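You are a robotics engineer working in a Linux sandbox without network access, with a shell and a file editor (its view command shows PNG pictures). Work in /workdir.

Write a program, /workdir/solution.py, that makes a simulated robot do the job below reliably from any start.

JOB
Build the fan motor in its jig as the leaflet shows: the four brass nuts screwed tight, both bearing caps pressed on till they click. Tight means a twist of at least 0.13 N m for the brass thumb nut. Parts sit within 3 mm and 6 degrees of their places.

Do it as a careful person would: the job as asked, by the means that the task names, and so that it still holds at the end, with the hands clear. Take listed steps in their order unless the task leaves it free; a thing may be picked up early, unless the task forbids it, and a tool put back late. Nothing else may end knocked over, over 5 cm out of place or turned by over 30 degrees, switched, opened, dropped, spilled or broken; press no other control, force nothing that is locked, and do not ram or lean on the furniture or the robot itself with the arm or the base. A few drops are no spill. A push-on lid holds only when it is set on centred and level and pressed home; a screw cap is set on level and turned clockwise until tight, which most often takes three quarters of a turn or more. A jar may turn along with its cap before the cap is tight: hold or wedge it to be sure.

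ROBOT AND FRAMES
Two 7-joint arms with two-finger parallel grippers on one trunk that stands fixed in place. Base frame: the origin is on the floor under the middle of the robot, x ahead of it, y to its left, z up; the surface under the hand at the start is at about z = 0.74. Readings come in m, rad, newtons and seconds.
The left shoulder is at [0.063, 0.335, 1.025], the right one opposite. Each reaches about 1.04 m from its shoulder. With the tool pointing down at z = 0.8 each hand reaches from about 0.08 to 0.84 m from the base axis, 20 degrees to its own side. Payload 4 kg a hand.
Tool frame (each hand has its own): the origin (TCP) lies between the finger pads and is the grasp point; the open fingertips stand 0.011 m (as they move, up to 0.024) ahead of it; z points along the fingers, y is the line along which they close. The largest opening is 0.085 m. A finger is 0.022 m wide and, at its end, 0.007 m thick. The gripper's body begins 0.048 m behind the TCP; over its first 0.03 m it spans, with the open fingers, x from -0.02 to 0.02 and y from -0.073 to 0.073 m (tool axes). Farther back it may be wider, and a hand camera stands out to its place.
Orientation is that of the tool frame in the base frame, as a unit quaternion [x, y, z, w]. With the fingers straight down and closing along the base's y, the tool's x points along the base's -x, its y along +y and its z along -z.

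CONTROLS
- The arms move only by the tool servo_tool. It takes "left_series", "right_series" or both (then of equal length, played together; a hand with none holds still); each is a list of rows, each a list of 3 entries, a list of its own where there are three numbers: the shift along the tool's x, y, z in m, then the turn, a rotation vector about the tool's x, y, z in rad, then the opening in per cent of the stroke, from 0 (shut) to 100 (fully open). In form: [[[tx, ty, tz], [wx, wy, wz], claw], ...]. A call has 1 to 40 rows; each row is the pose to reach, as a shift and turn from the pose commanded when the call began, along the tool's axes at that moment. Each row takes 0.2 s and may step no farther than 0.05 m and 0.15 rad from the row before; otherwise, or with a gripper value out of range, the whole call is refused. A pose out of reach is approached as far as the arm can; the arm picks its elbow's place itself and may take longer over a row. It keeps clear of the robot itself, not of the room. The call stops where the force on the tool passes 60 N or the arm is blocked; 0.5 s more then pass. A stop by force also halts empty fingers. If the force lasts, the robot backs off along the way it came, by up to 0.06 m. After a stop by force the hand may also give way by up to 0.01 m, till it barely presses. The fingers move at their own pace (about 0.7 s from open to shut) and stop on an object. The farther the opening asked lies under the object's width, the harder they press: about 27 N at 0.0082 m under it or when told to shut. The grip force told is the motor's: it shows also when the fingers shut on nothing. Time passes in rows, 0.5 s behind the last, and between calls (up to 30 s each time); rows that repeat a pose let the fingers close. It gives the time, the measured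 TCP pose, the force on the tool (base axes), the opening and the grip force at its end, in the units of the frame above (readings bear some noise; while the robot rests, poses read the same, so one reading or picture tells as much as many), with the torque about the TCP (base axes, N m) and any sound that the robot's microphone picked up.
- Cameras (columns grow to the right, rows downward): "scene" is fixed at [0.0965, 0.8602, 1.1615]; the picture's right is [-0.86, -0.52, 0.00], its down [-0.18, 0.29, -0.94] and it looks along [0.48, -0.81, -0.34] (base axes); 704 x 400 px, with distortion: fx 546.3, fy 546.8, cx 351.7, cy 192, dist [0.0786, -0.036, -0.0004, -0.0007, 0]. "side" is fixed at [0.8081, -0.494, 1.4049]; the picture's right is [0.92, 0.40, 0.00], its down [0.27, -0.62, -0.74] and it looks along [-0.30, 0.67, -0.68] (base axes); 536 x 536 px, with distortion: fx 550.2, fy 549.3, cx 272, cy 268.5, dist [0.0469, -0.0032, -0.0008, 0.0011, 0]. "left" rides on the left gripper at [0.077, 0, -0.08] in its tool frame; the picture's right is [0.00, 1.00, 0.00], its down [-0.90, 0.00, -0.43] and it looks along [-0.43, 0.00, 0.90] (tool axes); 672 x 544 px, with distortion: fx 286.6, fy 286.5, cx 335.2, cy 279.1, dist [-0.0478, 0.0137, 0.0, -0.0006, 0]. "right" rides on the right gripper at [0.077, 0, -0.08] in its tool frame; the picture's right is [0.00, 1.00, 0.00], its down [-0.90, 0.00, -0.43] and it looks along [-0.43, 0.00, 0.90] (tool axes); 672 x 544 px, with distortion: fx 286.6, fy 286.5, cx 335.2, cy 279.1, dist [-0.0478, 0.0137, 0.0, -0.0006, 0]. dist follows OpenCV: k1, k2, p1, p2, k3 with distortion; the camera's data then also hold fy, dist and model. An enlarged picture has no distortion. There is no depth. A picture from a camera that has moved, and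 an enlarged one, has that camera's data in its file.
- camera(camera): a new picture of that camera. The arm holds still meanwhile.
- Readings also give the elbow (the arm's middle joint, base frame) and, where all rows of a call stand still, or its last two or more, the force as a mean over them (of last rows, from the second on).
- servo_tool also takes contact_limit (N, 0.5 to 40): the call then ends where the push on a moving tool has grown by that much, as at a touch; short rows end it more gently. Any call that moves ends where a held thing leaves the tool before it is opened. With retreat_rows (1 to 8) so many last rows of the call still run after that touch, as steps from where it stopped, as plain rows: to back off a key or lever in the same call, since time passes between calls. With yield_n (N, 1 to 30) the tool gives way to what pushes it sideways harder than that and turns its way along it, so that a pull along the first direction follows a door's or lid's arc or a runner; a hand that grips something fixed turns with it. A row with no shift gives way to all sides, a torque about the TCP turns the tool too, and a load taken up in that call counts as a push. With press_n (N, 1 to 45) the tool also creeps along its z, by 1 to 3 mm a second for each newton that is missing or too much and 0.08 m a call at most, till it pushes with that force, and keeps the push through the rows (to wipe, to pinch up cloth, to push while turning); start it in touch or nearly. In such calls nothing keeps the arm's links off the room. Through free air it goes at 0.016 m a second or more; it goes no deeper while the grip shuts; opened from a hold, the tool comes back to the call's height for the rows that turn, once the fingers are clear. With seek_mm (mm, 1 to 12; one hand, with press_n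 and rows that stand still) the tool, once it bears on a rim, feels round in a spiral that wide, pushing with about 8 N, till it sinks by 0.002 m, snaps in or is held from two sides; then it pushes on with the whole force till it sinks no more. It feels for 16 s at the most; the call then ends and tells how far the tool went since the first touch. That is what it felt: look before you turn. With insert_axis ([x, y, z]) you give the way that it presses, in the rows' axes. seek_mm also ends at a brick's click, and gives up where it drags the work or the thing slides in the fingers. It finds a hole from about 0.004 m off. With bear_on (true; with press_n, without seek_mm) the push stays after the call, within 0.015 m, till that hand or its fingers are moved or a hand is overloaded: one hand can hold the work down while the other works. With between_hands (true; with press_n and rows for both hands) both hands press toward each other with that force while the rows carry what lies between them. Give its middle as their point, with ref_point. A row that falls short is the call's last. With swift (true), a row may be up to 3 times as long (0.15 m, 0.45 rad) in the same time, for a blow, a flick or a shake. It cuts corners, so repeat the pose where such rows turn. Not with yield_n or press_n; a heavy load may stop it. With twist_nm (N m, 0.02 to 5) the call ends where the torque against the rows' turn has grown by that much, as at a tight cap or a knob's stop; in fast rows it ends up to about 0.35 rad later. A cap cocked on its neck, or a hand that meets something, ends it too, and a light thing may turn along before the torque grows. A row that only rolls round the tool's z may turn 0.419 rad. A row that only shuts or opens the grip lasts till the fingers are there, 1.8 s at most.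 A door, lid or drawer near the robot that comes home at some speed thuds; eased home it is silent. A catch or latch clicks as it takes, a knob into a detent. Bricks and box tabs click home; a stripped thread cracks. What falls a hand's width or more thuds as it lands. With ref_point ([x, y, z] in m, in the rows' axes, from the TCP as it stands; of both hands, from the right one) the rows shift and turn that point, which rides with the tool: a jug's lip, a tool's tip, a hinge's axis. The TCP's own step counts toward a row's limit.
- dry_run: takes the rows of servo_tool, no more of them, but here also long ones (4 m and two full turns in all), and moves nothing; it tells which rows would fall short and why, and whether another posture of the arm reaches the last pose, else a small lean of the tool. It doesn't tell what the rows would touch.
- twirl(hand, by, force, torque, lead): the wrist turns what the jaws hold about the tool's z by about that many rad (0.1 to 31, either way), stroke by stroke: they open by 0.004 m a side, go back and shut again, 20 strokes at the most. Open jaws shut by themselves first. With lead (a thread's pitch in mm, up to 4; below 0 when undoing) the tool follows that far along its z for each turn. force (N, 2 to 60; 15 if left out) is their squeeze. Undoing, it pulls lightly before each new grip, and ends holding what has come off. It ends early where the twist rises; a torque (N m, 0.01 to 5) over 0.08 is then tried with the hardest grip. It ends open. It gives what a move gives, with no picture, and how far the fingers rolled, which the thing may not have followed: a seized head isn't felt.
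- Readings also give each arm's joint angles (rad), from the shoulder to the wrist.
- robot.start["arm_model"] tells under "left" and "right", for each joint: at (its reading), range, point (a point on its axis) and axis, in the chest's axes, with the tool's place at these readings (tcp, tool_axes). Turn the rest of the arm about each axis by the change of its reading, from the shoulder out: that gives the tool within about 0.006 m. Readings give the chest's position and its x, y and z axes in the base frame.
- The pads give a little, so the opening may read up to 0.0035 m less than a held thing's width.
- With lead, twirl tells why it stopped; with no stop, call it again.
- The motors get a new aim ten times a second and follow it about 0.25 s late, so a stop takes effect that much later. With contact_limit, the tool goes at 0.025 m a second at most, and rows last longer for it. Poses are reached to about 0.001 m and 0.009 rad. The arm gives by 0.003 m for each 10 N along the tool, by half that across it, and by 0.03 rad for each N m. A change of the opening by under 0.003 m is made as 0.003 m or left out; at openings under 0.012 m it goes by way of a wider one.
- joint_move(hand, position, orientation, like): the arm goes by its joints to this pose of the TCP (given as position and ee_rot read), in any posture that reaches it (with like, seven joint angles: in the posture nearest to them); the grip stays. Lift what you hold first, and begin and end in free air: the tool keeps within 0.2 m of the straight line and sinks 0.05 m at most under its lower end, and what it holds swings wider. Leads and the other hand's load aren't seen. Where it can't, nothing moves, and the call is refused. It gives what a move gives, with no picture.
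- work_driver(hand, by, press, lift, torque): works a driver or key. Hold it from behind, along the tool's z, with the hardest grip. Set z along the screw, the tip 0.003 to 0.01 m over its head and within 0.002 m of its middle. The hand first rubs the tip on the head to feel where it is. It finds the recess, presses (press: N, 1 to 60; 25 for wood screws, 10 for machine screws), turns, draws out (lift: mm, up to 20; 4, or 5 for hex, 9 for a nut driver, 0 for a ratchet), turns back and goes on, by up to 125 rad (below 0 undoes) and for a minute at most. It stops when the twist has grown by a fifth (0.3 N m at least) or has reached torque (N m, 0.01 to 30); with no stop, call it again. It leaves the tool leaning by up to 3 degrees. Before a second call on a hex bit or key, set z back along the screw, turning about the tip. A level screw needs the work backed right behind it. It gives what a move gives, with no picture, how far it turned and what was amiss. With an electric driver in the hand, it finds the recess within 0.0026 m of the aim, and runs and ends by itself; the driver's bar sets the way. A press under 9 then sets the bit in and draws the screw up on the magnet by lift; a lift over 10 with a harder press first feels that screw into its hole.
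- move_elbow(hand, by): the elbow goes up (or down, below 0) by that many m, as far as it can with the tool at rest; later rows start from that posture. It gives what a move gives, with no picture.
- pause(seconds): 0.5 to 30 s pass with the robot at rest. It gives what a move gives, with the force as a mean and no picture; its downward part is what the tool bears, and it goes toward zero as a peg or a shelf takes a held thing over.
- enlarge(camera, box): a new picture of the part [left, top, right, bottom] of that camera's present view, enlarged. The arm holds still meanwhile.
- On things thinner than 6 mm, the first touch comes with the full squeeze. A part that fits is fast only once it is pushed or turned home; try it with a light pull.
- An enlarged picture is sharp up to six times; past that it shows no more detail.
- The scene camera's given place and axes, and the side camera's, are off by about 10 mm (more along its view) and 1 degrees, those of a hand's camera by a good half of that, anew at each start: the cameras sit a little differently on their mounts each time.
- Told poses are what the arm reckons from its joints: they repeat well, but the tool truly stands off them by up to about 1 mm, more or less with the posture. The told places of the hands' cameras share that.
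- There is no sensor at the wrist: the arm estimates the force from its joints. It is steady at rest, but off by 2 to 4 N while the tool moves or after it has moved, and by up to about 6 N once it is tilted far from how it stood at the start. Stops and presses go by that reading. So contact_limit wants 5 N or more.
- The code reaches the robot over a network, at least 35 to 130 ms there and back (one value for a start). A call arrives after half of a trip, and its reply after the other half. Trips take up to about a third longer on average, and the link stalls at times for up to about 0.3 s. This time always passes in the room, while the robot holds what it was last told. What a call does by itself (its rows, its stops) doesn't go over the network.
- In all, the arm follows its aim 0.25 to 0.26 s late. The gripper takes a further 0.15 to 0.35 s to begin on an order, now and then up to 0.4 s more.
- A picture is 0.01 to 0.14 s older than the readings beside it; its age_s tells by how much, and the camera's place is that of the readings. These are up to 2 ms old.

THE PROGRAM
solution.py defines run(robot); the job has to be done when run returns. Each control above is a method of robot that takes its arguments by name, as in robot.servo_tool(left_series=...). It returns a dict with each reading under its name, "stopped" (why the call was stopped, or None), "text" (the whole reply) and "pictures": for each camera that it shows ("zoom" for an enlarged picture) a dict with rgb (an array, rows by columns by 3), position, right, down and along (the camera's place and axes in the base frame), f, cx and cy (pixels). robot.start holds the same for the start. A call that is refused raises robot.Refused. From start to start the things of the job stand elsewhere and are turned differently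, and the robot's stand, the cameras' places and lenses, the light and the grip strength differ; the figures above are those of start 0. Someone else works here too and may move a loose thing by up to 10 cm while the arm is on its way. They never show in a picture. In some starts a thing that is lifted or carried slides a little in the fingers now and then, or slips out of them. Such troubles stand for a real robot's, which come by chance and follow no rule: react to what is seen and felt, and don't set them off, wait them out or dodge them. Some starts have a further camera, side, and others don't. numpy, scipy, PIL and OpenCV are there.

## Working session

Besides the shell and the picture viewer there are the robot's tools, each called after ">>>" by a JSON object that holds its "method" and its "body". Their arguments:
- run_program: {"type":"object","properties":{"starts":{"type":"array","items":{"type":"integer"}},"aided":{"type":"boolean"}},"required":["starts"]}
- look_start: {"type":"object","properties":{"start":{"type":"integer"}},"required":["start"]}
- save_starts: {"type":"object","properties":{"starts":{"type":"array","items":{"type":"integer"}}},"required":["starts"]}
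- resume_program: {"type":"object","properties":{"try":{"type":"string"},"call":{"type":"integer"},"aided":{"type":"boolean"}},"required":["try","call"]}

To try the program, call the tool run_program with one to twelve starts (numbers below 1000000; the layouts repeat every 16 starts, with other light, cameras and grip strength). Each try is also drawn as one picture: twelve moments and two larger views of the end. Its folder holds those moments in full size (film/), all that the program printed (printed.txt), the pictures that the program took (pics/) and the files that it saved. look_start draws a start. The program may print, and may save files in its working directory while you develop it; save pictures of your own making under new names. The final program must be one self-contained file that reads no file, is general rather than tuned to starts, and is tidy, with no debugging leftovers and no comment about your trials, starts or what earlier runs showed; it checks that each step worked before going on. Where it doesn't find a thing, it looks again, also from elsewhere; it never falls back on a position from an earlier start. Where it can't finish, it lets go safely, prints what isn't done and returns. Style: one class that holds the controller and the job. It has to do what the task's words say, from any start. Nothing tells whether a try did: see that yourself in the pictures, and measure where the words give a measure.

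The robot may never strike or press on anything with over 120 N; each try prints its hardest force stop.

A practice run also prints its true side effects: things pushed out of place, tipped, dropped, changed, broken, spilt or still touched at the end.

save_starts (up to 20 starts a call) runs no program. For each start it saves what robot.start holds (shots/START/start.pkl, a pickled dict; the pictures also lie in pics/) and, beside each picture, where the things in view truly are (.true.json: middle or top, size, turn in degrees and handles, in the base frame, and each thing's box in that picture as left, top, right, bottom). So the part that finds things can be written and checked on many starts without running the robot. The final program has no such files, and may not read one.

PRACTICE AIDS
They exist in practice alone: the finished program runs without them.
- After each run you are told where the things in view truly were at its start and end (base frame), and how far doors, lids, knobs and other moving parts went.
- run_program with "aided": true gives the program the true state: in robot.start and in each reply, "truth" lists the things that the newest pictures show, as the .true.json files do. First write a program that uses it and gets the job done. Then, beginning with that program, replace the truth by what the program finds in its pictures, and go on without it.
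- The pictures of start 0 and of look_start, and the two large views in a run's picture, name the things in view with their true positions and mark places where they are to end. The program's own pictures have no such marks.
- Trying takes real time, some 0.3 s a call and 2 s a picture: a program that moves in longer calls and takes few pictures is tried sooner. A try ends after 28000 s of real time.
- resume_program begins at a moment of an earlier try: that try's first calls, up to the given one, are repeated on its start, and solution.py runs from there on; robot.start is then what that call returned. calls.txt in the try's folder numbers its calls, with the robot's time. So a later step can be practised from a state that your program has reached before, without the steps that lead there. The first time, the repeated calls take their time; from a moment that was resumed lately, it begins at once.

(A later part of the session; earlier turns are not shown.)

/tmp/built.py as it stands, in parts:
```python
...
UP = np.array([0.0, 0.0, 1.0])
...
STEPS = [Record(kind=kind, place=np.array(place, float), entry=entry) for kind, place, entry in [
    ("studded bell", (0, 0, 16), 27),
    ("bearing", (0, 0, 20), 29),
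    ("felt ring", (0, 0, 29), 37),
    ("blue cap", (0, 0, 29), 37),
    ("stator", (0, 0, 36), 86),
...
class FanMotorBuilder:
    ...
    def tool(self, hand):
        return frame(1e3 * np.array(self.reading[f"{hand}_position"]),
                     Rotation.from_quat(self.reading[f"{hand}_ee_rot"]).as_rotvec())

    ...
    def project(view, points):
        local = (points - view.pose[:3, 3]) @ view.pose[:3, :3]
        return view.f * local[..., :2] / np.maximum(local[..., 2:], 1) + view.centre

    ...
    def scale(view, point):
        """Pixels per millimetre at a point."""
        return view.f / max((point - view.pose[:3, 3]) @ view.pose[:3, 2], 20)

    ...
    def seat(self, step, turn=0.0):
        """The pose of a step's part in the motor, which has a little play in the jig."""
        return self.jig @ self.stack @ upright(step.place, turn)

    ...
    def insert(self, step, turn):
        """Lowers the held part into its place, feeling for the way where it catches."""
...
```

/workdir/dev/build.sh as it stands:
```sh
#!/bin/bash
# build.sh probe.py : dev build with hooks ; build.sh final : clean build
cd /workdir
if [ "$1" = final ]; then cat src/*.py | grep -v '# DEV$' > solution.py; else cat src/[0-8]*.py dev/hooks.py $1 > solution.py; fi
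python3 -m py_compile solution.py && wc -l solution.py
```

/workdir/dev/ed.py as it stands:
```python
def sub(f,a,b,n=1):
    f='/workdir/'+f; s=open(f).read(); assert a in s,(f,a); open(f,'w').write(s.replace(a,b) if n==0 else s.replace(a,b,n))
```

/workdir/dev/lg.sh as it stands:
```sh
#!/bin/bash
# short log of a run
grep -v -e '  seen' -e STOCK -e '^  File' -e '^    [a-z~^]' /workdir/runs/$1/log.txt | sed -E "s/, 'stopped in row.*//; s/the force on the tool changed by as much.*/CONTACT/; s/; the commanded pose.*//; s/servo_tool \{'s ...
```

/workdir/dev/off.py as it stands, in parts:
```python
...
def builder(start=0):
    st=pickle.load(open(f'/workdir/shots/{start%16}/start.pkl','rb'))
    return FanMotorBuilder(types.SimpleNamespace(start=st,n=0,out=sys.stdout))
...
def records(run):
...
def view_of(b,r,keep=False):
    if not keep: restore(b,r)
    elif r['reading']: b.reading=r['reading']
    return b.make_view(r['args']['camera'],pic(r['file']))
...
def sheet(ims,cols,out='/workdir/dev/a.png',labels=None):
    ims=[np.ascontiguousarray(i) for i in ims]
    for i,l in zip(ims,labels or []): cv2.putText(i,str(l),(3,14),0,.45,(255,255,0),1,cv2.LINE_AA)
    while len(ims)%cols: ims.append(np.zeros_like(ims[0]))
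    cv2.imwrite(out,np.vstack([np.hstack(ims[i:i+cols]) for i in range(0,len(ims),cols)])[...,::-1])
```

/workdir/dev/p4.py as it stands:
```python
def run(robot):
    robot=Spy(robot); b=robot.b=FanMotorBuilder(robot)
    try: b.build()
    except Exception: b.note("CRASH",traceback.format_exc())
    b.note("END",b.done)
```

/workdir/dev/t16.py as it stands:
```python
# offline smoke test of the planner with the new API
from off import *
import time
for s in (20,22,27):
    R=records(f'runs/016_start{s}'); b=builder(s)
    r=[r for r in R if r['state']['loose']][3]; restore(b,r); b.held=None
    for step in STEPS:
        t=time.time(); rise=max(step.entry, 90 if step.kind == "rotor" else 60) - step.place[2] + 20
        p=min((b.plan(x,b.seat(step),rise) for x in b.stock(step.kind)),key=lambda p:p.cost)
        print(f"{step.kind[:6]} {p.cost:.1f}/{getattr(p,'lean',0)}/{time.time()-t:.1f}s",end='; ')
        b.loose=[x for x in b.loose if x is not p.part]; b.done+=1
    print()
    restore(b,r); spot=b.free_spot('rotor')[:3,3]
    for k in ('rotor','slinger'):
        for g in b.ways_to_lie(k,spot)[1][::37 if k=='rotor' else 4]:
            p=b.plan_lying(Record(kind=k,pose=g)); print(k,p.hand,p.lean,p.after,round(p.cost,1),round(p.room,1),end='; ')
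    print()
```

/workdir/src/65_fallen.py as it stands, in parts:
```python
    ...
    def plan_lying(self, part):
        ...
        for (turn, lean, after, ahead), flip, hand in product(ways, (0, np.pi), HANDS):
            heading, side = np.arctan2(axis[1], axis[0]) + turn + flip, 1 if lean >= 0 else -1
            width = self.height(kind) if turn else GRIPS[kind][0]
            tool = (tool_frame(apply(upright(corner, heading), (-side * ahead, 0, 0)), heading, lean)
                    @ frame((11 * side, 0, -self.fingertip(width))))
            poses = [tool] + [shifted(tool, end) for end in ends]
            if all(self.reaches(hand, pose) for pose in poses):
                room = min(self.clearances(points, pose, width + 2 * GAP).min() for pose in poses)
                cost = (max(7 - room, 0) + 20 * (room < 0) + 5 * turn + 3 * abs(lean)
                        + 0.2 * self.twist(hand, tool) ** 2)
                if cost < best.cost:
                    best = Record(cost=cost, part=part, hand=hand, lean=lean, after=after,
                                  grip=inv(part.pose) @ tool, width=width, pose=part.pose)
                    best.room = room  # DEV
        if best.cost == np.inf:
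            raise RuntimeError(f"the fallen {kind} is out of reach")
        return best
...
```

```bash
cd /workdir; sed -i "s/\['loose'\]\]\[3\]/['loose']][0]/" dev/t16.py; python3 dev/t16.py
```

```text
studde 1.0/0.05/0.0s; bearin 0.0/0/0.3s; felt r 1.1/0/0.1s; blue c 38.5/0.21/0.3s; stator 1.7/0/0.0s; rotor 0.0/0/0.0s; spacer 2.2/0/0.1s; thrust 0.0/0/0.0s; front  1.4/0/0.0s; nut 0.0/0/0.1s; nut 0.0/0/0.1s; nut 2.1/0.05/0.1s; nut 3.1/0.15/0.0s; bearin 5.7/0.28/0.1s; felt r 1.1/0/0.1s; black  0.9/0/0.0s; slinge 0.3/0/0.1s; 
rotor right 0.3 0.3 3.1 4.9; rotor right 0.3 0.3 5.4 2.5; rotor left 0 0 0.0 13.8; rotor right 0 0 0.1 34.2; rotor right 0 0 0.1 9.0; rotor left 0 0 0.0 27.0; slinger right -0.4 0.85 1.3 19.3; slinger right -0.4 0.85 1.2 22.5; slinger left -0.4 0.85 1.2 22.1; 
studde 0.1/0/0.0s; bearin 0.0/0/0.1s; felt r 1.2/0/0.1s; blue c 2.5/0/0.1s; stator 3.6/0.1/0.0s; rotor 1.0/0.05/0.0s; spacer 2.2/0/0.0s; thrust 0.0/0/0.0s; front  11.8/0.36/0.1s; nut 0.1/0/0.2s; nut 0.0/0/0.1s; nut 0.0/0/0.1s; nut 2.5/0.1/0.0s; bearin 0.1/0/0.0s; felt r 0.2/0/0.0s; black  6.3/0.28/0.1s; slinge 0.1/0/0.0s; 
rotor right 0.3 0.3 5.5 2.4; rotor right 0 0 0.0 17.5; rotor left 0 0 0.0 50.0; rotor right 0 0 0.1 49.3; rotor right 0 0 0.1 41.8; rotor left 0 0 0.0 30.6; slinger right -0.4 0.85 1.3 10.8; slinger right -0.4 0.85 1.2 20.4; slinger left -0.4 0.85 1.2 22.5; 
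studde 0.1/0/0.0s; bearin 0.0/0/0.1s; felt r 1.2/0/0.1s; blue c 2.5/0/0.1s; stator 1.6/0/0.0s; rotor 0.0/0/0.0s; spacer 2.2/0/0.1s; thrust 0.0/0/0.0s; front  7.5/0.1/0.0s; nut 0.0/0/0.1s; nut 0.1/0/0.1s; nut 0.6/0/0.1s; nut 1.0/0.05/0.0s; bearin 0.1/0/0.0s; felt r 0.0/0/0.0s; black  0.7/0/0.0s; slinge 0.1/0/0.0s; 
rotor left 0 0 30.0 -2.9; rotor right 0 0 3.7 3.3; rotor left 0 0 0.0 24.6; rotor right 0.3 0.3 6.9 1.1; rotor right 0 0 0.1 23.2; rotor left 0 0 0.0 18.6; slinger left -0.4 0.85 1.3 22.9; slinger right -0.4 0.85 1.2 16.5; slinger left -0.4 0.85 1.2 13.0; 
```

```bash
cd /workdir/dev; python3 - <<'E'
from ed import sub
sub('src/65_fallen.py','''+ 5 * turn + 3 * abs(lean)''','''+ 5 * turn + 3 * abs(max(lean, after))''')
E
cd ..; dev/build.sh dev/p4.py
```

```text
1622 solution.py
```

>>> {"method": "run_program", "body": {"starts": [17,18,22,27,29,30,39,26,40,35], "aided": true}}

```text
start 17: the program ran to its end; ended at 1310 s after 548 calls; force stops 0; side effects: none; picture: runs/022_start17/film.png
truly, at the start (base frame, m): studded end bell middle [0.689, 0.165, 0.78], turned 63.0 degrees; front end bell middle [0.704, -0.175, 0.756], turned -9.0 degrees; sleeve bearing middle [0.709, 0.078, 0.748], turned 92.0 degrees; felt oil ring middle [0.522, 0.24, 0.744], turned 47.0 degrees; sleeve bearing middle [0.495, -0.124, 0.748], turned 60.0 degrees; felt oil ring middle [0.468, -0.193, 0.744], turned -84.0 degrees; wound stator middle [0.471, 0.113, 0.758], turned 142.0 degrees; motor rotor middle [0.438, -0.012, 0.799], turned -117.0 degrees; nylon spacer middle [0.509, 0.018, 0.745], turned 87.0 degrees; thrust ring middle [0.667, 0.33, 0.744], turned -34.0 degrees; oil slinger middle [0.538, 0.283, 0.744], turned 173.0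 degrees; blue bearing cap middle [0.602, 0.266, 0.745], turned -108.0 degrees; black bearing cap middle [0.757, 0.068, 0.745], turned 70.0 degrees; brass thumb nut middle [0.545, -0.096, 0.745], turned -140.0 degrees; brass thumb nut middle [0.734, -0.083, 0.745], turned 0.0 degrees; brass thumb nut middle [0.522, -0.321, 0.745], turned 171.0 degrees
truly, at the end (base frame, m): studded end bell middle [0.63, -0.019, 0.796], turned 90.0 degrees; front end bell middle [0.631, -0.019, 0.818], turned 1.0 degrees; sleeve bearing middle [0.63, -0.019, 0.768], turned 98.0 degrees; felt oil ring middle [0.631, -0.019, 0.839], turned 25.0 degrees; sleeve bearing middle [0.631, -0.019, 0.834], turned 60.0 degrees; felt oil ring middle [0.631, -0.019, 0.773], turned -105.0 degrees; wound stator middle [0.631, -0.019, 0.794], turned 91.0 degrees; motor rotor middle [0.63, -0.019, 0.807], turned -106.0 degrees; nylon spacer middle [0.631, -0.019, 0.809], turned 65.0 degrees; thrust ring middle [0.631, -0.019, 0.817], turned -33.0 degrees; oil slinger middle [0.63, -0.019, 0.849], turned 142.0 degrees; blue bearing cap middle [0.63, -0.019, 0.774], turned -99.0 degrees; black bearing cap middle [0.631, -0.019, 0.84], turned 59.0 degrees; brass thumb nut middle [0.659, 0.01, 0.831], turned -144.0 degrees; brass thumb nut middle [0.66, -0.048, 0.831], turned -51.0 degrees; brass thumb nut middle [0.601, 0.009, 0.831], turned 138.0 degrees
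The fan motor is built.

start 18: the program ran to its end; ended at 1128 s after 504 calls; force stops 0; side effects: none; picture: runs/022_start18/film.png
truly, at the start (base frame, m): studded end bell middle [0.723, 0.16, 0.78], turned 132.0 degrees; front end bell middle [0.71, -0.133, 0.756], turned 172.0 degrees; sleeve bearing middle [0.466, -0.097, 0.748], turned 96.0 degrees; felt oil ring middle [0.562, 0.105, 0.744], turned -94.0 degrees; sleeve bearing middle [0.488, 0.181, 0.748], turned -83.0 degrees; felt oil ring middle [0.617, -0.296, 0.744], turned 60.0 degrees; wound stator middle [0.455, 0.247, 0.758], turned -3.0 degrees; motor rotor middle [0.483, 0.125, 0.799], turned 16.0 degrees; nylon spacer middle [0.546, -0.034, 0.745], turned -73.0 degrees; thrust ring middle [0.623, 0.078, 0.744], turned 176.0 degrees; oil slinger middle [0.541, 0.198, 0.744], turned -2.0 degrees; blue bearing cap middle [0.586, 0.191, 0.745], turned -104.0 degrees; black bearing cap middle [0.519, 0.015, 0.745], turned 87.0 degrees; brass thumb nut middle [0.487, -0.177, 0.745], turned 109.0 degrees; brass thumb nut middle [0.592, -0.109, 0.745], turned 170.0 degrees; brass thumb nut middle [0.763, -0.014, 0.745], turned -8.0 degrees
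truly, at the end (base frame, m): studded end bell middle [0.63, -0.02, 0.796], turned 178.0 degrees; front end bell middle [0.63, -0.019, 0.818], turned 178.0 degrees; sleeve bearing middle [0.63, -0.02, 0.768], turned 75.0 degrees; felt oil ring middle [0.63, -0.02, 0.773], turned -132.0 degrees; sleeve bearing middle [0.63, -0.02, 0.834], turned -92.0 degrees; felt oil ring middle [0.631, -0.019, 0.839], turned 87.0 degrees; wound stator middle [0.63, -0.02, 0.794], turned -2.0 degrees; motor rotor middle [0.63, -0.02, 0.807], turned 3.0 degrees; nylon spacer middle [0.63, -0.02, 0.809], turned 50.0 degrees; thrust ring middle [0.63, -0.02, 0.817], turned 163.0 degrees; oil slinger middle [0.63, -0.02, 0.849], turned -13.0 degrees; blue bearing cap middle [0.63, -0.02, 0.774], turned -95.0 degrees; black bearing cap middle [0.63, -0.019, 0.84], turned 80.0 degrees; brass thumb nut middle [0.6, -0.048, 0.831], turned 86.0 degrees; brass thumb nut middle [0.602, 0.01, 0.831], turned -167.0 degrees; brass thumb nut middle [0.658, -0.05, 0.831], turned -73.0 degrees
The fan motor is built.

start 22: the program ran to its end; ended at 1401 s after 622 calls; force stops 0; side effects: none; picture: runs/022_start22/film.png
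truly, at the start (base frame, m): studded end bell middle [0.561, 0.169, 0.78], turned 11.0 degrees; front end bell middle [0.777, -0.053, 0.756], turned 50.0 degrees; sleeve bearing middle [0.589, -0.049, 0.748], turned -10.0 degrees; felt oil ring middle [0.706, 0.121, 0.744], turned 132.0 degrees; sleeve bearing middle [0.653, 0.152, 0.748], turned 83.0 degrees; felt oil ring middle [0.512, 0.051, 0.744], turned -83.0 degrees; wound stator middle [0.804, 0.313, 0.758], turned -90.0 degrees; motor rotor middle [0.582, 0.017, 0.799], turned -169.0 degrees; nylon spacer middle [0.515, 0.273, 0.745], turned 60.0 degrees; thrust ring middle [0.628, 0.269, 0.744], turned -17.0 degrees; oil slinger middle [0.719, 0.338, 0.744], turned 0.0 degrees; blue bearing cap middle [0.497, -0.181, 0.745], turned 19.0 degrees; black bearing cap middle [0.832, -0.207, 0.745], turned -100.0 degrees; brass thumb nut middle [0.532, -0.127, 0.745], turned -54.0 degrees; brass thumb nut middle [0.521, -0.025, 0.745], turned -6.0 degrees; brass thumb nut middle [0.701, -0.202, 0.745], turned -93.0 degrees
truly, at the end (base frame, m): studded end bell middle [0.68, 0.03, 0.796], turned -2.0 degrees; front end bell middle [0.68, 0.03, 0.818], turned 88.0 degrees; sleeve bearing middle [0.68, 0.03, 0.834], turned -12.0 degrees; felt oil ring middle [0.681, 0.03, 0.773], turned -129.0 degrees; sleeve bearing middle [0.68, 0.03, 0.768], turned 82.0 degrees; felt oil ring middle [0.68, 0.03, 0.839], turned -45.0 degrees; wound stator middle [0.68, 0.03, 0.794], turned -92.0 degrees; motor rotor middle [0.68, 0.03, 0.807], turned -160.0 degrees; nylon spacer middle [0.68, 0.03, 0.809], turned 59.0 degrees; thrust ring middle [0.68, 0.03, 0.817], turned -31.0 degrees; oil slinger middle [0.68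, 0.03, 0.849], turned -25.0 degrees; blue bearing cap middle [0.68, 0.03, 0.774], turned 77.0 degrees; black bearing cap middle [0.68, 0.03, 0.84], turned -74.0 degrees; brass thumb nut middle [0.652, 0.06, 0.831], turned -61.0 degrees; brass thumb nut middle [0.71, 0.058, 0.831], turned 11.0 degrees; brass thumb nut middle [0.708, 0.0, 0.831], turned -158.0 degrees
Trying again: the felt ring slipped out of the fingers.
Trying again: the felt ring is no longer where it was seen.
Trying again: the front bell slid in the fingers as it was lifted.
The fan motor is built.

start 27: the program ran to its end; ended at 1264 s after 554 calls; force stops 0; side effects: none; picture: runs/022_start27/film.png
truly, at the start (base frame, m): studded end bell middle [0.559, 0.228, 0.78], turned -166.0 degrees; front end bell middle [0.641, -0.25, 0.756], turned -176.0 degrees; sleeve bearing middle [0.385, -0.002, 0.748], turned 96.0 degrees; felt oil ring middle [0.664, -0.058, 0.744], turned 26.0 degrees; sleeve bearing middle [0.446, 0.274, 0.748], turned 74.0 degrees; felt oil ring middle [0.664, 0.163, 0.744], turned 180.0 degrees; wound stator middle [0.616, 0.336, 0.758], turned 167.0 degrees; motor rotor middle [0.405, -0.172, 0.799], turned 75.0 degrees; nylon spacer middle [0.459, 0.082, 0.745], turned 139.0 degrees; thrust ring middle [0.436, 0.221, 0.744], turned 116.0 degrees; oil slinger middle [0.481, 0.195, 0.744], turned 18.0 degrees; blue bearing cap middle [0.515, 0.372, 0.745], turned 105.0 degrees; black bearing cap middle [0.441, 0.138, 0.745], turned -88.0 degrees; brass thumb nut middle [0.559, -0.154, 0.745], turned -5.0 degrees; brass thumb nut middle [0.731, 0.079, 0.745], turned -8.0 degrees; brass thumb nut middle [0.512, -0.193, 0.745], turned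 -37.0 degrees
truly, at the end (base frame, m): studded end bell middle [0.58, 0.08, 0.796], turned 178.0 degrees; front end bell middle [0.581, 0.08, 0.818], turned -92.0 degrees; sleeve bearing middle [0.581, 0.08, 0.768], turned 118.0 degrees; felt oil ring middle [0.581, 0.08, 0.839], turned 58.0 degrees; sleeve bearing middle [0.58, 0.079, 0.834], turned 58.0 degrees; felt oil ring middle [0.581, 0.08, 0.773], turned -169.0 degrees; wound stator middle [0.58, 0.08, 0.794], turned 178.0 degrees; motor rotor middle [0.581, 0.079, 0.807], turned 107.0 degrees; nylon spacer middle [0.581, 0.079, 0.809], turned 137.0 degrees; thrust ring middle [0.581, 0.079, 0.817], turned 91.0 degrees; oil slinger middle [0.581, 0.08, 0.849], turned 16.0 degrees; blue bearing cap middle [0.58, 0.08, 0.774], turned 103.0 degrees; black bearing cap middle [0.581, 0.08, 0.84], turned -91.0 degrees; brass thumb nut middle [0.55, 0.052, 0.831], turned -33.0 degrees; brass thumb nut middle [0.608, 0.05, 0.831], turned -29.0 degrees; brass thumb nut middle [0.61, 0.108, 0.831], turned 1.0 degrees
Trying again: the stator is no longer where it was seen.
The fan motor is built.

start 29: the program ran to its end; ended at 1350 s after 590 calls; force stops 0; side effects: none; picture: runs/022_start29/film.png
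truly, at the start (base frame, m): studded end bell middle [0.624, 0.049, 0.78], turned 158.0 degrees; front end bell middle [0.718, -0.335, 0.756], turned 81.0 degrees; sleeve bearing middle [0.655, -0.176, 0.748], turned -150.0 degrees; felt oil ring middle [0.485, -0.082, 0.744], turned 23.0 degrees; sleeve bearing middle [0.382, -0.362, 0.748], turned 161.0 degrees; felt oil ring middle [0.496, -0.414, 0.744], turned -71.0 degrees; wound stator middle [0.484, 0.084, 0.758], turned 66.0 degrees; motor rotor middle [0.491, -0.154, 0.799], turned 75.0 degrees; nylon spacer middle [0.577, 0.148, 0.745], turned -166.0 degrees; thrust ring middle [0.702, -0.175, 0.744], turned -52.0 degrees; oil slinger middle [0.643, 0.143, 0.744], turned -75.0 degrees; blue bearing cap middle [0.389, 0.068, 0.745], turned -149.0 degrees; black bearing cap middle [0.41, -0.316, 0.745], turned -116.0 degrees; brass thumb nut middle [0.424, -0.129, 0.745], turned 73.0 degrees; brass thumb nut middle [0.655, -0.434, 0.745], turned -5.0 degrees; brass thumb nut middle [0.38, -0.166, 0.745], turned -7.0 degrees
truly, at the end (base frame, m): studded end bell middle [0.58, -0.12, 0.796], turned 88.0 degrees; front end bell middle [0.58, -0.119, 0.818], turned 88.0 degrees; sleeve bearing middle [0.58, -0.119, 0.834], turned -122.0 degrees; felt oil ring middle [0.581, -0.119, 0.839], turned 14.0 degrees; sleeve bearing middle [0.58, -0.119, 0.768], turned 178.0 degrees; felt oil ring middle [0.58, -0.119, 0.773], turned -57.0 degrees; wound stator middle [0.58, -0.119, 0.794], turned -2.0 degrees; motor rotor middle [0.581, -0.119, 0.807], turned 73.0 degrees; nylon spacer middle [0.58, -0.119, 0.809], turned 144.0 degrees; thrust ring middle [0.581, -0.119, 0.817], turned -43.0 degrees;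 oil slinger middle [0.58, -0.119, 0.849], turned -87.0 degrees; blue bearing cap middle [0.58, -0.12, 0.774], turned 163.0 degrees; black bearing cap middle [0.58, -0.119, 0.84], turned -112.0 degrees; brass thumb nut middle [0.55, -0.148, 0.831], turned 47.0 degrees; brass thumb nut middle [0.608, -0.15, 0.831], turned 42.0 degrees; brass thumb nut middle [0.61, -0.092, 0.831], turned -24.0 degrees
Trying again: the felt ring is no longer where it was seen.
Trying again: the spacer slipped out of the fingers.
The fan motor is built.

start 30: the program ran to its end; ended at 746 s after 327 calls; force stops 0; side effects: none; picture: runs/022_start30/film.png
truly, at the start (base frame, m): studded end bell middle [0.751, 0.11, 0.78], turned -56.0 degrees; front end bell middle [0.736, -0.2, 0.756], turned 168.0 degrees; sleeve bearing middle [0.656, 0.298, 0.748], turned -126.0 degrees; felt oil ring middle [0.577, -0.041, 0.744], turned -4.0 degrees; sleeve bearing middle [0.662, -0.294, 0.748], turned 52.0 degrees; felt oil ring middle [0.732, -0.298, 0.744], turned 0.0 degrees; wound stator middle [0.61, 0.131, 0.758], turned 116.0 degrees; motor rotor middle [0.79, -0.292, 0.799], turned 164.0 degrees; nylon spacer middle [0.582, 0.014, 0.745], turned -140.0 degrees; thrust ring middle [0.77, 0.284, 0.744], turned 132.0 degrees; oil slinger middle [0.665, 0.228, 0.744], turned -61.0 degrees; blue bearing cap middle [0.525, 0.135, 0.745], turned 83.0 degrees; black bearing cap middle [0.542, -0.241, 0.745], turned 163.0 degrees; brass thumb nut middle [0.604, -0.111, 0.745], turned 80.0 degrees; brass thumb nut middle [0.623, -0.254, 0.745], turned -93.0 degrees; brass thumb nut middle [0.802, -0.067, 0.745], turned 140.0 degrees
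truly, at the end (base frame, m): studded end bell middle [0.681, -0.019, 0.796], turned 0.0 degrees; front end bell middle [0.736, -0.2, 0.756], turned 168.0 degrees; sleeve bearing middle [0.656, 0.298, 0.748], turned -126.0 degrees; felt oil ring middle [0.68, -0.019, 0.773], turned -46.0 degrees; sleeve bearing middle [0.68, -0.019, 0.768], turned 63.0 degrees; felt oil ring middle [0.732, -0.298, 0.744], turned 0.0 degrees; wound stator middle [0.66, 0.118, 0.758], turned 117.0 degrees; motor rotor middle [0.79, -0.292, 0.799], turned 164.0 degrees; nylon spacer middle [0.582, 0.014, 0.745], turned -140.0 degrees; thrust ring middle [0.77, 0.284, 0.744], turned 132.0 degrees; oil slinger middle [0.665, 0.228, 0.744], turned -61.0 degrees; blue bearing cap middle [0.525, 0.135, 0.745], turned 83.0 degrees; black bearing cap middle [0.542, -0.241, 0.745], turned 163.0 degrees; brass thumb nut middle [0.604, -0.111, 0.745], turned 80.0 degrees; brass thumb nut middle [0.623, -0.254, 0.745], turned -93.0 degrees; brass thumb nut middle [0.802, -0.067, 0.745], turned 140.0 degrees
Trying again: the felt ring is not seen in its place.
Trying again: the fingers did not get round the felt ring.
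Trying again: the felt ring is no longer where it was seen.
Trying again: the felt ring is no longer where it was seen.
Trying again: the fingers did not get round the felt ring.
Trying again: the fingers did not get round the felt ring.
Stopped: the felt ring is no longer where it was seen. Not fitted: felt ring, blue cap, stator, rotor, spacer, thrust ring, front bell, nut, nut, nut, nut, bearing, felt ring, black cap, slinger

start 39: the program ran to its end; ended at 1117 s after 499 calls; force stops 0; side effects: none; picture: runs/022_start39/film.png
truly, at the start (base frame, m): studded end bell middle [0.744, 0.1, 0.78], turned -103.0 degrees; front end bell middle [0.749, -0.363, 0.756], turned -156.0 degrees; sleeve bearing middle [0.76, -0.02, 0.748], turned 105.0 degrees; felt oil ring middle [0.674, -0.028, 0.744], turned -132.0 degrees; sleeve bearing middle [0.584, -0.151, 0.748], turned -28.0 degrees; felt oil ring middle [0.924, -0.354, 0.744], turned 160.0 degrees; wound stator middle [0.533, 0.025, 0.758], turned -159.0 degrees; motor rotor middle [0.509, -0.371, 0.799], turned -141.0 degrees; nylon spacer middle [0.817, 0.198, 0.745], turned -57.0 degrees; thrust ring middle [0.615, 0.059, 0.744], turned 26.0 degrees; oil slinger middle [0.674, 0.032, 0.744], turned 91.0 degrees; blue bearing cap middle [0.509, 0.191, 0.745], turned 65.0 degrees; black bearing cap middle [0.544, -0.224, 0.745], turned 93.0 degrees; brass thumb nut middle [0.608, -0.191, 0.745], turned 46.0 degrees; brass thumb nut middle [0.583, -0.104, 0.745], turned 143.0 degrees; brass thumb nut middle [0.715, -0.203, 0.745], turned 178.0 degrees
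truly, at the end (base frame, m): studded end bell middle [0.681, -0.12, 0.796], turned -90.0 degrees; front end bell middle [0.749, -0.363, 0.756], turned -156.0 degrees; sleeve bearing middle [0.76, -0.02, 0.748], turned 105.0 degrees; felt oil ring middle [0.663, -0.024, 0.744], turned -128.0 degrees; sleeve bearing middle [0.681, -0.121, 0.768], turned -53.0 degrees; felt oil ring middle [0.924, -0.354, 0.744], turned 160.0 degrees; wound stator middle [0.533, 0.025, 0.758], turned -159.0 degrees; motor rotor middle [0.509, -0.371, 0.799], turned -141.0 degrees; nylon spacer middle [0.817, 0.198, 0.745], turned -57.0 degrees; thrust ring middle [0.615, 0.059, 0.744], turned 26.0 degrees; oil slinger middle [0.674, 0.032, 0.744], turned 91.0 degrees; blue bearing cap middle [0.509, 0.191, 0.745], turned 65.0 degrees; black bearing cap middle [0.544, -0.224, 0.745], turned 93.0 degrees; brass thumb nut middle [0.608, -0.191, 0.745], turned 46.0 degrees; brass thumb nut middle [0.583, -0.104, 0.745], turned 143.0 degrees; brass thumb nut middle [0.715, -0.203, 0.745], turned 178.0 degrees
Trying again: the bearing does not sit right in the fingers.
Trying again: the bearing does not sit right in the fingers.
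Trying again: the bearing does not sit right in the fingers.
Trying again: the bearing does not sit right in the fingers.
Trying again: the bearing is no longer where it was seen.
Trying again: the felt ring does not sit right in the fingers.
Trying again: the felt ring does not sit right in the fingers.
Trying again: the felt ring does not sit right in the fingers.
Trying again: the felt ring does not sit right in the fingers.
Trying again: the felt ring is no longer where it was seen.
Trying again: the felt ring does not sit right in the fingers.
Stopped: the felt ring is no longer where it was seen. Not fitted: felt ring, blue cap, stator, rotor, spacer, thrust ring, front bell, nut, nut, nut, nut, bearing, felt ring, black cap, slinger

start 26: the program ran to its end; ended at 753 s after 327 calls; force stops 0; side effects: none; picture: runs/022_start26/film.png
truly, at the start (base frame, m): studded end bell middle [0.628, 0.123, 0.78], turned 99.0 degrees; front end bell middle [0.607, -0.173, 0.756], turned -63.0 degrees; sleeve bearing middle [0.405, -0.059, 0.748], turned -81.0 degrees; felt oil ring middle [0.364, 0.028, 0.744], turned -40.0 degrees; sleeve bearing middle [0.431, -0.103, 0.748], turned 53.0 degrees; felt oil ring middle [0.339, -0.202, 0.744], turned 118.0 degrees; wound stator middle [0.371, 0.216, 0.758], turned -91.0 degrees; motor rotor middle [0.612, -0.027, 0.799], turned -57.0 degrees; nylon spacer middle [0.521, 0.095, 0.745], turned -168.0 degrees; thrust ring middle [0.418, 0.043, 0.744], turned 117.0 degrees; oil slinger middle [0.503, 0.145, 0.744], turned 171.0 degrees; blue bearing cap middle [0.641, 0.261, 0.745], turned 155.0 degrees; black bearing cap middle [0.402, -0.201, 0.745], turned 111.0 degrees; brass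 thumb nut middle [0.331, -0.05, 0.745], turned -143.0 degrees; brass thumb nut middle [0.333, -0.114, 0.745], turned 132.0 degrees; brass thumb nut middle [0.353, -0.297, 0.745], turned 180.0 degrees
truly, at the end (base frame, m): studded end bell middle [0.531, -0.02, 0.796], turned 90.0 degrees; front end bell middle [0.607, -0.173, 0.756], turned -63.0 degrees; sleeve bearing middle [0.53, -0.02, 0.768], turned -102.0 degrees; felt oil ring middle [0.364, 0.028, 0.744], turned -40.0 degrees; sleeve bearing middle [0.431, -0.103, 0.748], turned 53.0 degrees; felt oil ring middle [0.531, -0.021, 0.777], turned 95.0 degrees; wound stator middle [0.371, 0.216, 0.758], turned -91.0 degrees; motor rotor middle [0.612, -0.027, 0.799], turned -57.0 degrees; nylon spacer middle [0.521, 0.095, 0.745], turned -168.0 degrees; thrust ring middle [0.418, 0.043, 0.744], turned 117.0 degrees; oil slinger middle [0.503, 0.145, 0.744], turned 171.0 degrees; blue bearing cap middle [0.641, 0.261, 0.745], turned 155.0 degrees; black bearing cap middle [0.402, -0.201, 0.745], turned 111.0 degrees; brass thumb nut middle [0.331, -0.05, 0.745], turned -143.0 degrees; brass thumb nut middle [0.333, -0.114, 0.745], turned 132.0 degrees; brass thumb nut middle [0.353, -0.297, 0.745], turned 180.0 degrees
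Trying again: the bearing slid in the fingers as it was lifted.
Trying again: the felt ring is not seen in its place.
Trying again: the felt ring is no longer where it was seen.
Trying again: the felt ring is no longer where it was seen.
Trying again: the felt ring is no longer where it was seen.
Trying again: the felt ring is no longer where it was seen.
Trying again: the felt ring is no longer where it was seen.
Stopped: the felt ring is no longer where it was seen. Not fitted: felt ring, blue cap, stator, rotor, spacer, thrust ring, front bell, nut, nut, nut, nut, bearing, felt ring, black cap, slinger

start 40: the program ran to its end; ended at 1226 s after 567 calls; force stops 0; side effects: none; picture: runs/022_start40/film.png
truly, at the start (base frame, m): studded end bell middle [0.624, 0.043, 0.78], turned -116.0 degrees; front end bell middle [0.605, -0.181, 0.756], turned 105.0 degrees; sleeve bearing middle [0.378, 0.153, 0.748], turned 99.0 degrees; felt oil ring middle [0.5, 0.233, 0.744], turned 27.0 degrees; sleeve bearing middle [0.424, -0.071, 0.748], turned -98.0 degrees; felt oil ring middle [0.402, -0.147, 0.744], turned -69.0 degrees; wound stator middle [0.509, 0.154, 0.758], turned 11.0 degrees; motor rotor middle [0.61, -0.381, 0.799], turned -40.0 degrees; nylon spacer middle [0.403, 0.28, 0.745], turned 166.0 degrees; thrust ring middle [0.55, 0.251, 0.744], turned 100.0 degrees; oil slinger middle [0.447, 0.029, 0.744], turned -66.0 degrees; blue bearing cap middle [0.309, 0.073, 0.745], turned 128.0 degrees; black bearing cap middle [0.345, -0.116, 0.745], turned 52.0 degrees; brass thumb nut middle [0.632, -0.268, 0.745], turned -121.0 degrees; brass thumb nut middle [0.42, -0.303, 0.745], turned -91.0 degrees; brass thumb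 nut middle [0.393, -0.018, 0.745], turned 84.0 degrees
truly, at the end (base frame, m): studded end bell middle [0.53, -0.07, 0.796], turned 178.0 degrees; front end bell middle [0.53, -0.07, 0.818], turned 178.0 degrees; sleeve bearing middle [0.531, -0.07, 0.768], turned 55.0 degrees; felt oil ring middle [0.531, -0.07, 0.839], turned 6.0 degrees; sleeve bearing middle [0.531, -0.069, 0.834], turned -92.0 degrees; felt oil ring middle [0.53, -0.07, 0.773], turned -106.0 degrees; wound stator middle [0.531, -0.07, 0.794], turned -2.0 degrees; motor rotor middle [0.531, -0.07, 0.807], turned -6.0 degrees; nylon spacer middle [0.531, -0.07, 0.809], turned 129.0 degrees; thrust ring middle [0.53, -0.07, 0.817], turned 62.0 degrees; oil slinger middle [0.53, -0.069, 0.849], turned -72.0 degrees; blue bearing cap middle [0.53, -0.07, 0.774], turned 131.0 degrees; black bearing cap middle [0.53, -0.07, 0.84], turned 48.0 degrees; brass thumb nut middle [0.558, -0.1, 0.831], turned -176.0 degrees; brass thumb nut middle [0.5, -0.098, 0.831], turned -81.0 degrees; brass thumb nut middle [0.56, -0.042, 0.831], turned 47.0 degrees
Trying again: the stator slipped out of the fingers.
The fan motor is built.

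start 35: the program ran to its end; ended at 1162 s after 513 calls; force stops 0; side effects: none; picture: runs/022_start35/film.png
truly, at the start (base frame, m): studded end bell middle [0.734, 0.184, 0.78], turned 13.0 degrees; front end bell middle [0.715, -0.23, 0.756], turned 21.0 degrees; sleeve bearing middle [0.696, 0.281, 0.748], turned -141.0 degrees; felt oil ring middle [0.781, -0.001, 0.744], turned -108.0 degrees; sleeve bearing middle [0.631, 0.306, 0.748], turned 40.0 degrees; felt oil ring middle [0.488, -0.213, 0.744], turned -29.0 degrees; wound stator middle [0.605, 0.192, 0.758], turned 125.0 degrees; motor rotor middle [0.618, -0.267, 0.799], turned 161.0 degrees; nylon spacer middle [0.662, -0.054, 0.745], turned -107.0 degrees; thrust ring middle [0.457, 0.037, 0.744], turned 83.0 degrees; oil slinger middle [0.739, 0.389, 0.744], turned 154.0 degrees; blue bearing cap middle [0.591, 0.087, 0.745], turned 102.0 degrees; black bearing cap middle [0.568, -0.071, 0.745], turned 110.0 degrees; brass thumb nut middle [0.857, -0.221, 0.745], turned 31.0 degrees; brass thumb nut middle [0.556, -0.128, 0.745], turned -54.0 degrees; brass thumb nut middle [0.776, -0.06, 0.745], turned -87.0 degrees
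truly, at the end (base frame, m): studded end bell middle [0.68, 0.03, 0.796], turned -2.0 degrees; front end bell middle [0.681, 0.03, 0.818], turned -2.0 degrees; sleeve bearing middle [0.681, 0.031, 0.834], turned -165.0 degrees; felt oil ring middle [0.681, 0.03, 0.839], turned -99.0 degrees; sleeve bearing middle [0.681, 0.03, 0.768], turned 28.0 degrees; felt oil ring middle [0.68, 0.03, 0.773], turned 13.0 degrees; wound stator middle [0.68, 0.03, 0.794], turned 178.0 degrees; motor rotor middle [0.681, 0.03, 0.807], turned -179.0 degrees; nylon spacer middle [0.681, 0.03, 0.809], turned -30.0 degrees; thrust ring middle [0.681, 0.03, 0.817], turned 56.0 degrees; oil slinger middle [0.681, 0.03, 0.849], turned 140.0 degrees; blue bearing cap middle [0.68, 0.03, 0.774], turned 124.0 degrees; black bearing cap middle [0.681, 0.03, 0.84], turned 117.0 degrees; brass thumb nut middle [0.708, 0.0, 0.831], turned -32.0 degrees; brass thumb nut middle [0.71, 0.058, 0.831], turned -19.0 degrees; brass thumb nut middle [0.652, 0.06, 0.831], turned -161.0 degrees
The fan motor is built.
```

```bash
cd /workdir; for s in 30 26; do echo == $s; dev/lg.sh 022_start$s 150 | awk '/PICK felt/{f=1} f' | head -42; done
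```

```text
== 30
172#88 PICK felt ring right 0 1.16 [576.52, -41.37, 740.5] 0.0 9.1
176#91   locate felt ring [0.07, -0.53, -0.34] 0.0 0.86
181#95   gripped felt ring 24.4 0.9
182#97   locate felt ring [0.15, -0.05, -6.94] -0.0 0.67
182#97   gauge felt ring [0.78, -0.1, 0.0] [0.0, -0.0, -0.0] 0.67
186#100   locate felt ring [-0.43, -0.04, -6.51] 0.0 0.81
186#100   gauge felt ring [-0.06, -0.02, -0.0] [0.0, -0.0, -0.0] 0.81
186#100   locate studded bell [0.56, 0.2, 0.15] 0.14 0.8
192#103   touch [0.89, 0.11, 0.24] [-0.4, -0.3, 4.1]
194#106   locate studded bell [-0.24, 0.06, -0.06] -0.41 0.68
194#106   locate felt ring [0.33, 0.09, 3.83] 0.0 0.54
194#106   inspect felt ring [0.33, 0.09, 3.83] 0.0 0.54 [64.33, 0.17, 0.80]
198#109   locate studded bell [-0.08, -0.11, 0.09] 0.25 0.77
198#109   locate felt ring [0.94, -0.2, 1.62] -0.05 0.52
198#109   inspect felt ring [0.94, -0.2, 1.62] 0.02 0.52 [69.55, 0.15, 1.38]
202#111   locate studded bell [0.37, -0.5, -0.07] 0.81 0.8
202#111   locate felt ring [0.83, -0.42, 2.07] -0.03 0.43
202#111   inspect felt ring [0.83, -0.42, 2.07] 0.01 0.43 [68.13, 0.14, 1.51]
207#113   locate studded bell [-0.22, 0.69, 0.05] -0.97 0.8
207#113   locate felt ring [0.82, 0.19, 3.62] 0.03 0.53
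207#113   inspect felt ring [0.82, 0.19, 3.62] 0.01 0.53 [70.11, 0.14, 1.52]
207#113 TROUBLE the felt ring is not seen in its place
250#139   fallen? felt ring [0.47, 0.63, 36.62] 0.31 0.85
250#139   fallen? felt ring [0.56, 0.39, 36.68] 0.31 0.83
250#139   fallen? felt ring [0.56, 0.39, 36.68] 0.31 0.83
250#139   fallen? felt ring [58.18, -22.24, 4.26] 1.6 0.77
250#139   fallen? felt ring [-11.66, 63.0, 4.23] 1.64 0.77
250#139   fallen? felt ring [39.88, 63.13, 4.62] 1.63 0.74
250#139   fallen? felt ring [58.4, 37.57, 6.01] 1.56 0.73
250#139   fallen? felt ring [58.42, 45.8, 6.24] 1.56 0.73
250#139   fallen? felt ring [58.42, 45.8, 6.24] 1.56 0.73
250#139   fallen? felt ring [1.66, 62.76, 4.39] 1.66 0.7
250#139   fallen? felt ring [-2.29, 62.99, 4.25] 1.64 0.69
250#139   fallen? felt ring [58.58, 5.9, 6.33] 1.55 0.69
250#139   fallen? felt ring [58.52, -8.22, 6.09] 1.56 0.68
250#139   fallen? felt ring [-46.14, -3.86, 26.32] 1.78 0.65
250#139   fallen? felt ring [-46.2, 3.58, 25.77] 1.78 0.63
250#139   fallen? felt ring [52.39, -58.8, 2.46] 0.03 0.61
250#139   fallen? felt ring [-40.25, 62.7, 5.13] 1.65 0.6
250#139   fallen? felt ring [-39.58, 62.66, 5.14] 1.65 0.6
250#139   fallen? felt ring [33.86, 63.45, 7.88] 1.6 0.59
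250#139   fallen? felt ring [59.98, -49.89, 6.54] 1.43 0.59
== 26
219#112 PICK felt ring right 0 1.18 [342.23, -201.24, 740.48] 0.0 22.77
224#115   locate felt ring [-4.37, -0.59, -0.2] 0.0 0.86
228#119   gripped felt ring 24.1 1.4
230#121   locate felt ring [-0.45, 0.48, -6.35] 0.0 0.71
230#121   gauge felt ring [0.04, 0.62, 0.0] [-0.0, -0.0, 0.0] 0.71
234#124   locate felt ring [-0.37, -0.0, -6.46] 0.0 0.81
234#124   gauge felt ring [-0.01, 0.01, -0.0] [0.0, -0.0, -0.0] 0.81
234#124   locate studded bell [0.19, -0.69, 0.47] -1.05 0.83
242#127   touch [0.36, 0.18, 2.27] [-0.3, -0.2, 2.7]
244#130   locate studded bell [-0.03, 0.77, 0.24] 0.34 0.71
244#130   locate felt ring [0.7, -0.65, -0.27] 0.01 0.37
244#130   inspect felt ring [0.7, -0.65, -0.27] 0.01 0.37 [64.48, 0.18, 0.54]
248#133   locate studded bell [-0.34, -0.65, 0.26] -1.19 0.75
248#133   locate felt ring [0.89, -1.07, 4.88] -0.0 0.41
248#133   inspect felt ring [0.89, -1.07, 4.88] 0.0 0.41 [64.01, 0.17, 1.01]
252#135   locate studded bell [0.11, -0.53, 0.09] -0.3 0.82
252#135   locate felt ring [-0.06, 0.29, 5.6] 0.0 0.46
252#135   inspect felt ring [-0.06, 0.29, 5.6] 0.0 0.46 [64.98, 0.17, 1.15]
257#137   locate studded bell [0.48, 0.68, 0.03] -2.26 0.72
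257#137   locate felt ring [-0.62, -0.82, 1.19] 0.01 0.51
257#137   inspect felt ring [-0.62, -0.82, 1.19] 0.01 0.51 [68.83, 0.15, 1.37]
257#137 TROUBLE the felt ring is not seen in its place
301#163   fallen? felt ring [-36.42, -1.85, 16.78] 1.51 0.88
301#163   fallen? felt ring [-36.53, 5.48, 17.32] 1.52 0.79
301#163   fallen? felt ring [-36.54, 5.41, 17.38] 1.52 0.79
301#163   fallen? felt ring [1.04, -1.3, 36.44] 0.28 0.74
301#163   fallen? felt ring [58.37, 45.77, 5.61] 1.6 0.68
301#163   fallen? felt ring [58.37, 45.77, 5.61] 1.6 0.68
301#163   fallen? felt ring [58.4, 38.47, 5.62] 1.59 0.67
301#163   fallen? felt ring [-47.62, 63.46, 3.97] 1.58 0.67
301#163   fallen? felt ring [58.34, -48.33, 6.61] 1.57 0.66
301#163   fallen? felt ring [31.4, 62.81, 4.4] 1.64 0.66
301#163   fallen? felt ring [58.34, 22.97, 5.91] 1.6 0.64
301#163   fallen? felt ring [0.52, 62.7, 4.0] 1.65 0.64
301#163   fallen? felt ring [-11.44, 62.8, 4.34] 1.64 0.62
301#163   fallen? felt ring [-11.44, 62.8, 4.34] 1.64 0.62
301#163   fallen? felt ring [58.42, -46.06, 6.43] 1.57 0.62
301#163   fallen? felt ring [-42.94, 62.63, 4.03] 1.67 0.61
301#163   fallen? felt ring [-40.28, 62.58, 4.1] 1.67 0.6
301#163   fallen? felt ring [1.26, -1.3, 34.84] 0.08 0.59
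301#163   fallen? felt ring [35.6, -5.44, 33.72] 1.51 0.55
301#163   fallen? felt ring [45.96, 4.58, 17.62] 1.64 0.54
```

```bash
cd /workdir; dev/lg.sh 022_start39 150 | head -32;  dev/lg.sh 022_start39 150 | awk '/PICK felt/{f=1} f' | head -14
```

```text
33#16 mount left [76.91, 0.12, -80.55, 0.58, 1.01, -0.13]
33#16 calib left 6 [-1.0, -0.77, 6.33] [11.5, -9.0, 7.37] [679.9, -119.82, 740.33] 2.68 0.32
61#29 mount right [77.01, -0.01, -80.65, -0.13, -0.64, -0.1]
61#29 calib right 6 [-2.03, 3.66, -6.05] [7.39, 2.57, 26.29] [678.5, -120.59, 740.11] -6.67 0.82
72#39 PICK studded bell left 0.28 5.68 [744.26, 99.36, 740.34] 0.0 50.0
97#42   locate studded bell [-0.26, -0.07, -0.08] -0.61 0.86
104#45   gripped studded bell 76.0 28.9
105#47   locate studded bell [-1.75, 0.23, -6.08] 0.8 0.83
105#47   gauge studded bell [-1.76, -0.17, -0.09] [1.82, -7.77, 0.81] 0.83
109#50   locate studded bell [-0.06, -0.08, -5.99] 0.25 0.87
109#50   gauge studded bell [-0.06, -0.08, 0.01] [-0.87, 0.51, 0.25] 0.87
109#50   locate jig [-0.09, -0.18, -0.06] 0.06 0.92
115#53   touch [0.44, -0.39, -0.12] [-0.4, -1.7, 4.1]
118#56   locate studded bell [0.23, -0.09, -0.1] -7.56 0.87
118#56   inspect studded bell [0.23, -0.09, -0.1] 0.0 0.87 [101.66, 0.05, 1.08]
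118#56 PICK bearing right 0 0.02 [584.95, -151.13, 740.2] 0.0 8.06
129#60   locate bearing [-3.39, 1.25, 0.09] 0.0 0.8
133#63   gripped bearing 15.6 28.7
134#65   locate bearing [-1.23, 0.16, -10.47] 0.0 0.2
134#65 TROUBLE the bearing does not sit right in the fingers
134#65 SET DOWN bearing [581.56, -149.88, 740.18]
184#94   fallen? bearing [-96.93, -28.97, 8.66] 0.06 0.6
184#94   fallen? bearing [-96.93, -28.97, 8.66] 0.06 0.6
184#94   fallen? bearing [-96.93, -28.97, 8.66] 0.06 0.6
184#94   fallen? bearing [-96.93, -28.97, 8.66] 0.06 0.6
184#94   fallen? bearing [-7.38, -43.36, 24.77] 1.51 0.53
184#94   fallen? bearing [-39.35, -135.85, 6.66] 1.93 0.5
184#94   fallen? bearing [-49.31, -136.39, 4.71] 1.91 0.46
184#94 PICK bearing right 0 0.04 [584.3, -149.42, 740.19] 0.0 6.85
204#96   locate bearing [-3.39, 1.86, 0.06] 0.0 0.83
208#99   gripped bearing 16.0 28.3
209#101   locate bearing [-0.06, 0.39, -8.96] 0.0 0.23
537#254 PICK felt ring right 0 1.26 [673.9, -28.03, 740.22] 0.0 6.55
542#257   locate felt ring [-4.18, -0.95, -0.39] 0.0 0.81
547#261   gripped felt ring 24.3 1.7
548#263   locate felt ring [-1.26, 1.76, -5.29] 0.0 0.26
548#263 TROUBLE the felt ring does not sit right in the fingers
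548#263 SET DOWN felt ring [669.72, -28.98, 739.72]
   >#282 move_elbow {'right hand out of reach, approached as far as the arm can': 'row 1'}
602#294   fallen? felt ring [-8.65, 92.4, 4.19] 0.02 0.87
602#294   fallen? felt ring [-8.65, 92.4, 4.19] 0.02 0.87
602#294   fallen? felt ring [-8.65, 92.4, 4.19] 0.02 0.87
602#294   fallen? felt ring [-8.65, 92.4, 4.19] 0.02 0.87
602#294   fallen? felt ring [34.4, 26.02, 28.39] 1.67 0.56
602#294   fallen? felt ring [34.4, 26.02, 28.39] 1.67 0.56
602#294   fallen? felt ring [-0.84, -4.9, 24.47] 0.08 0.56
```

```bash
cd /workdir; python3 - <<'E'
import sys; sys.path.insert(0,'dev')
from off import *
ims=[];L=[]
for s,ns in ((30,(100,106,109,111)),(26,(124,130,133,135))):
    R=records(f'runs/022_start{s}'); b=builder(s)
    for n in ns:
        v=view_of(b,R[n-1]); c=(v.tool@b.held.pose)[:3,3] if b.held else b.seat(STEPS[2])[:3,3]
        p=b.project(v,c+5*UP); k=b.scale(v,c)
        ims.append(cv2.resize(cv2.getRectSubPix(v.rgb.astype('u1'),(int(50*k),int(50*k)),tuple(map(float,p))),(300,300),interpolation=cv2.INTER_CUBIC)); L.append(f'{s} #{n}')
sheet(ims,4,labels=L)
E
grep -h calib runs/022*/log.txt runs/016*/log.txt | awk '{print $4, $(NF-1), $NF}' | sort -k3 -n | tail -8
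```

```text
6 -0.42 0.54
6 -0.57 0.54
6 6.38 0.55
6 -1.65 0.57
6 -6.6 0.62
6 -4.64 0.64
6 -6.3 0.8
6 -6.67 0.82
```

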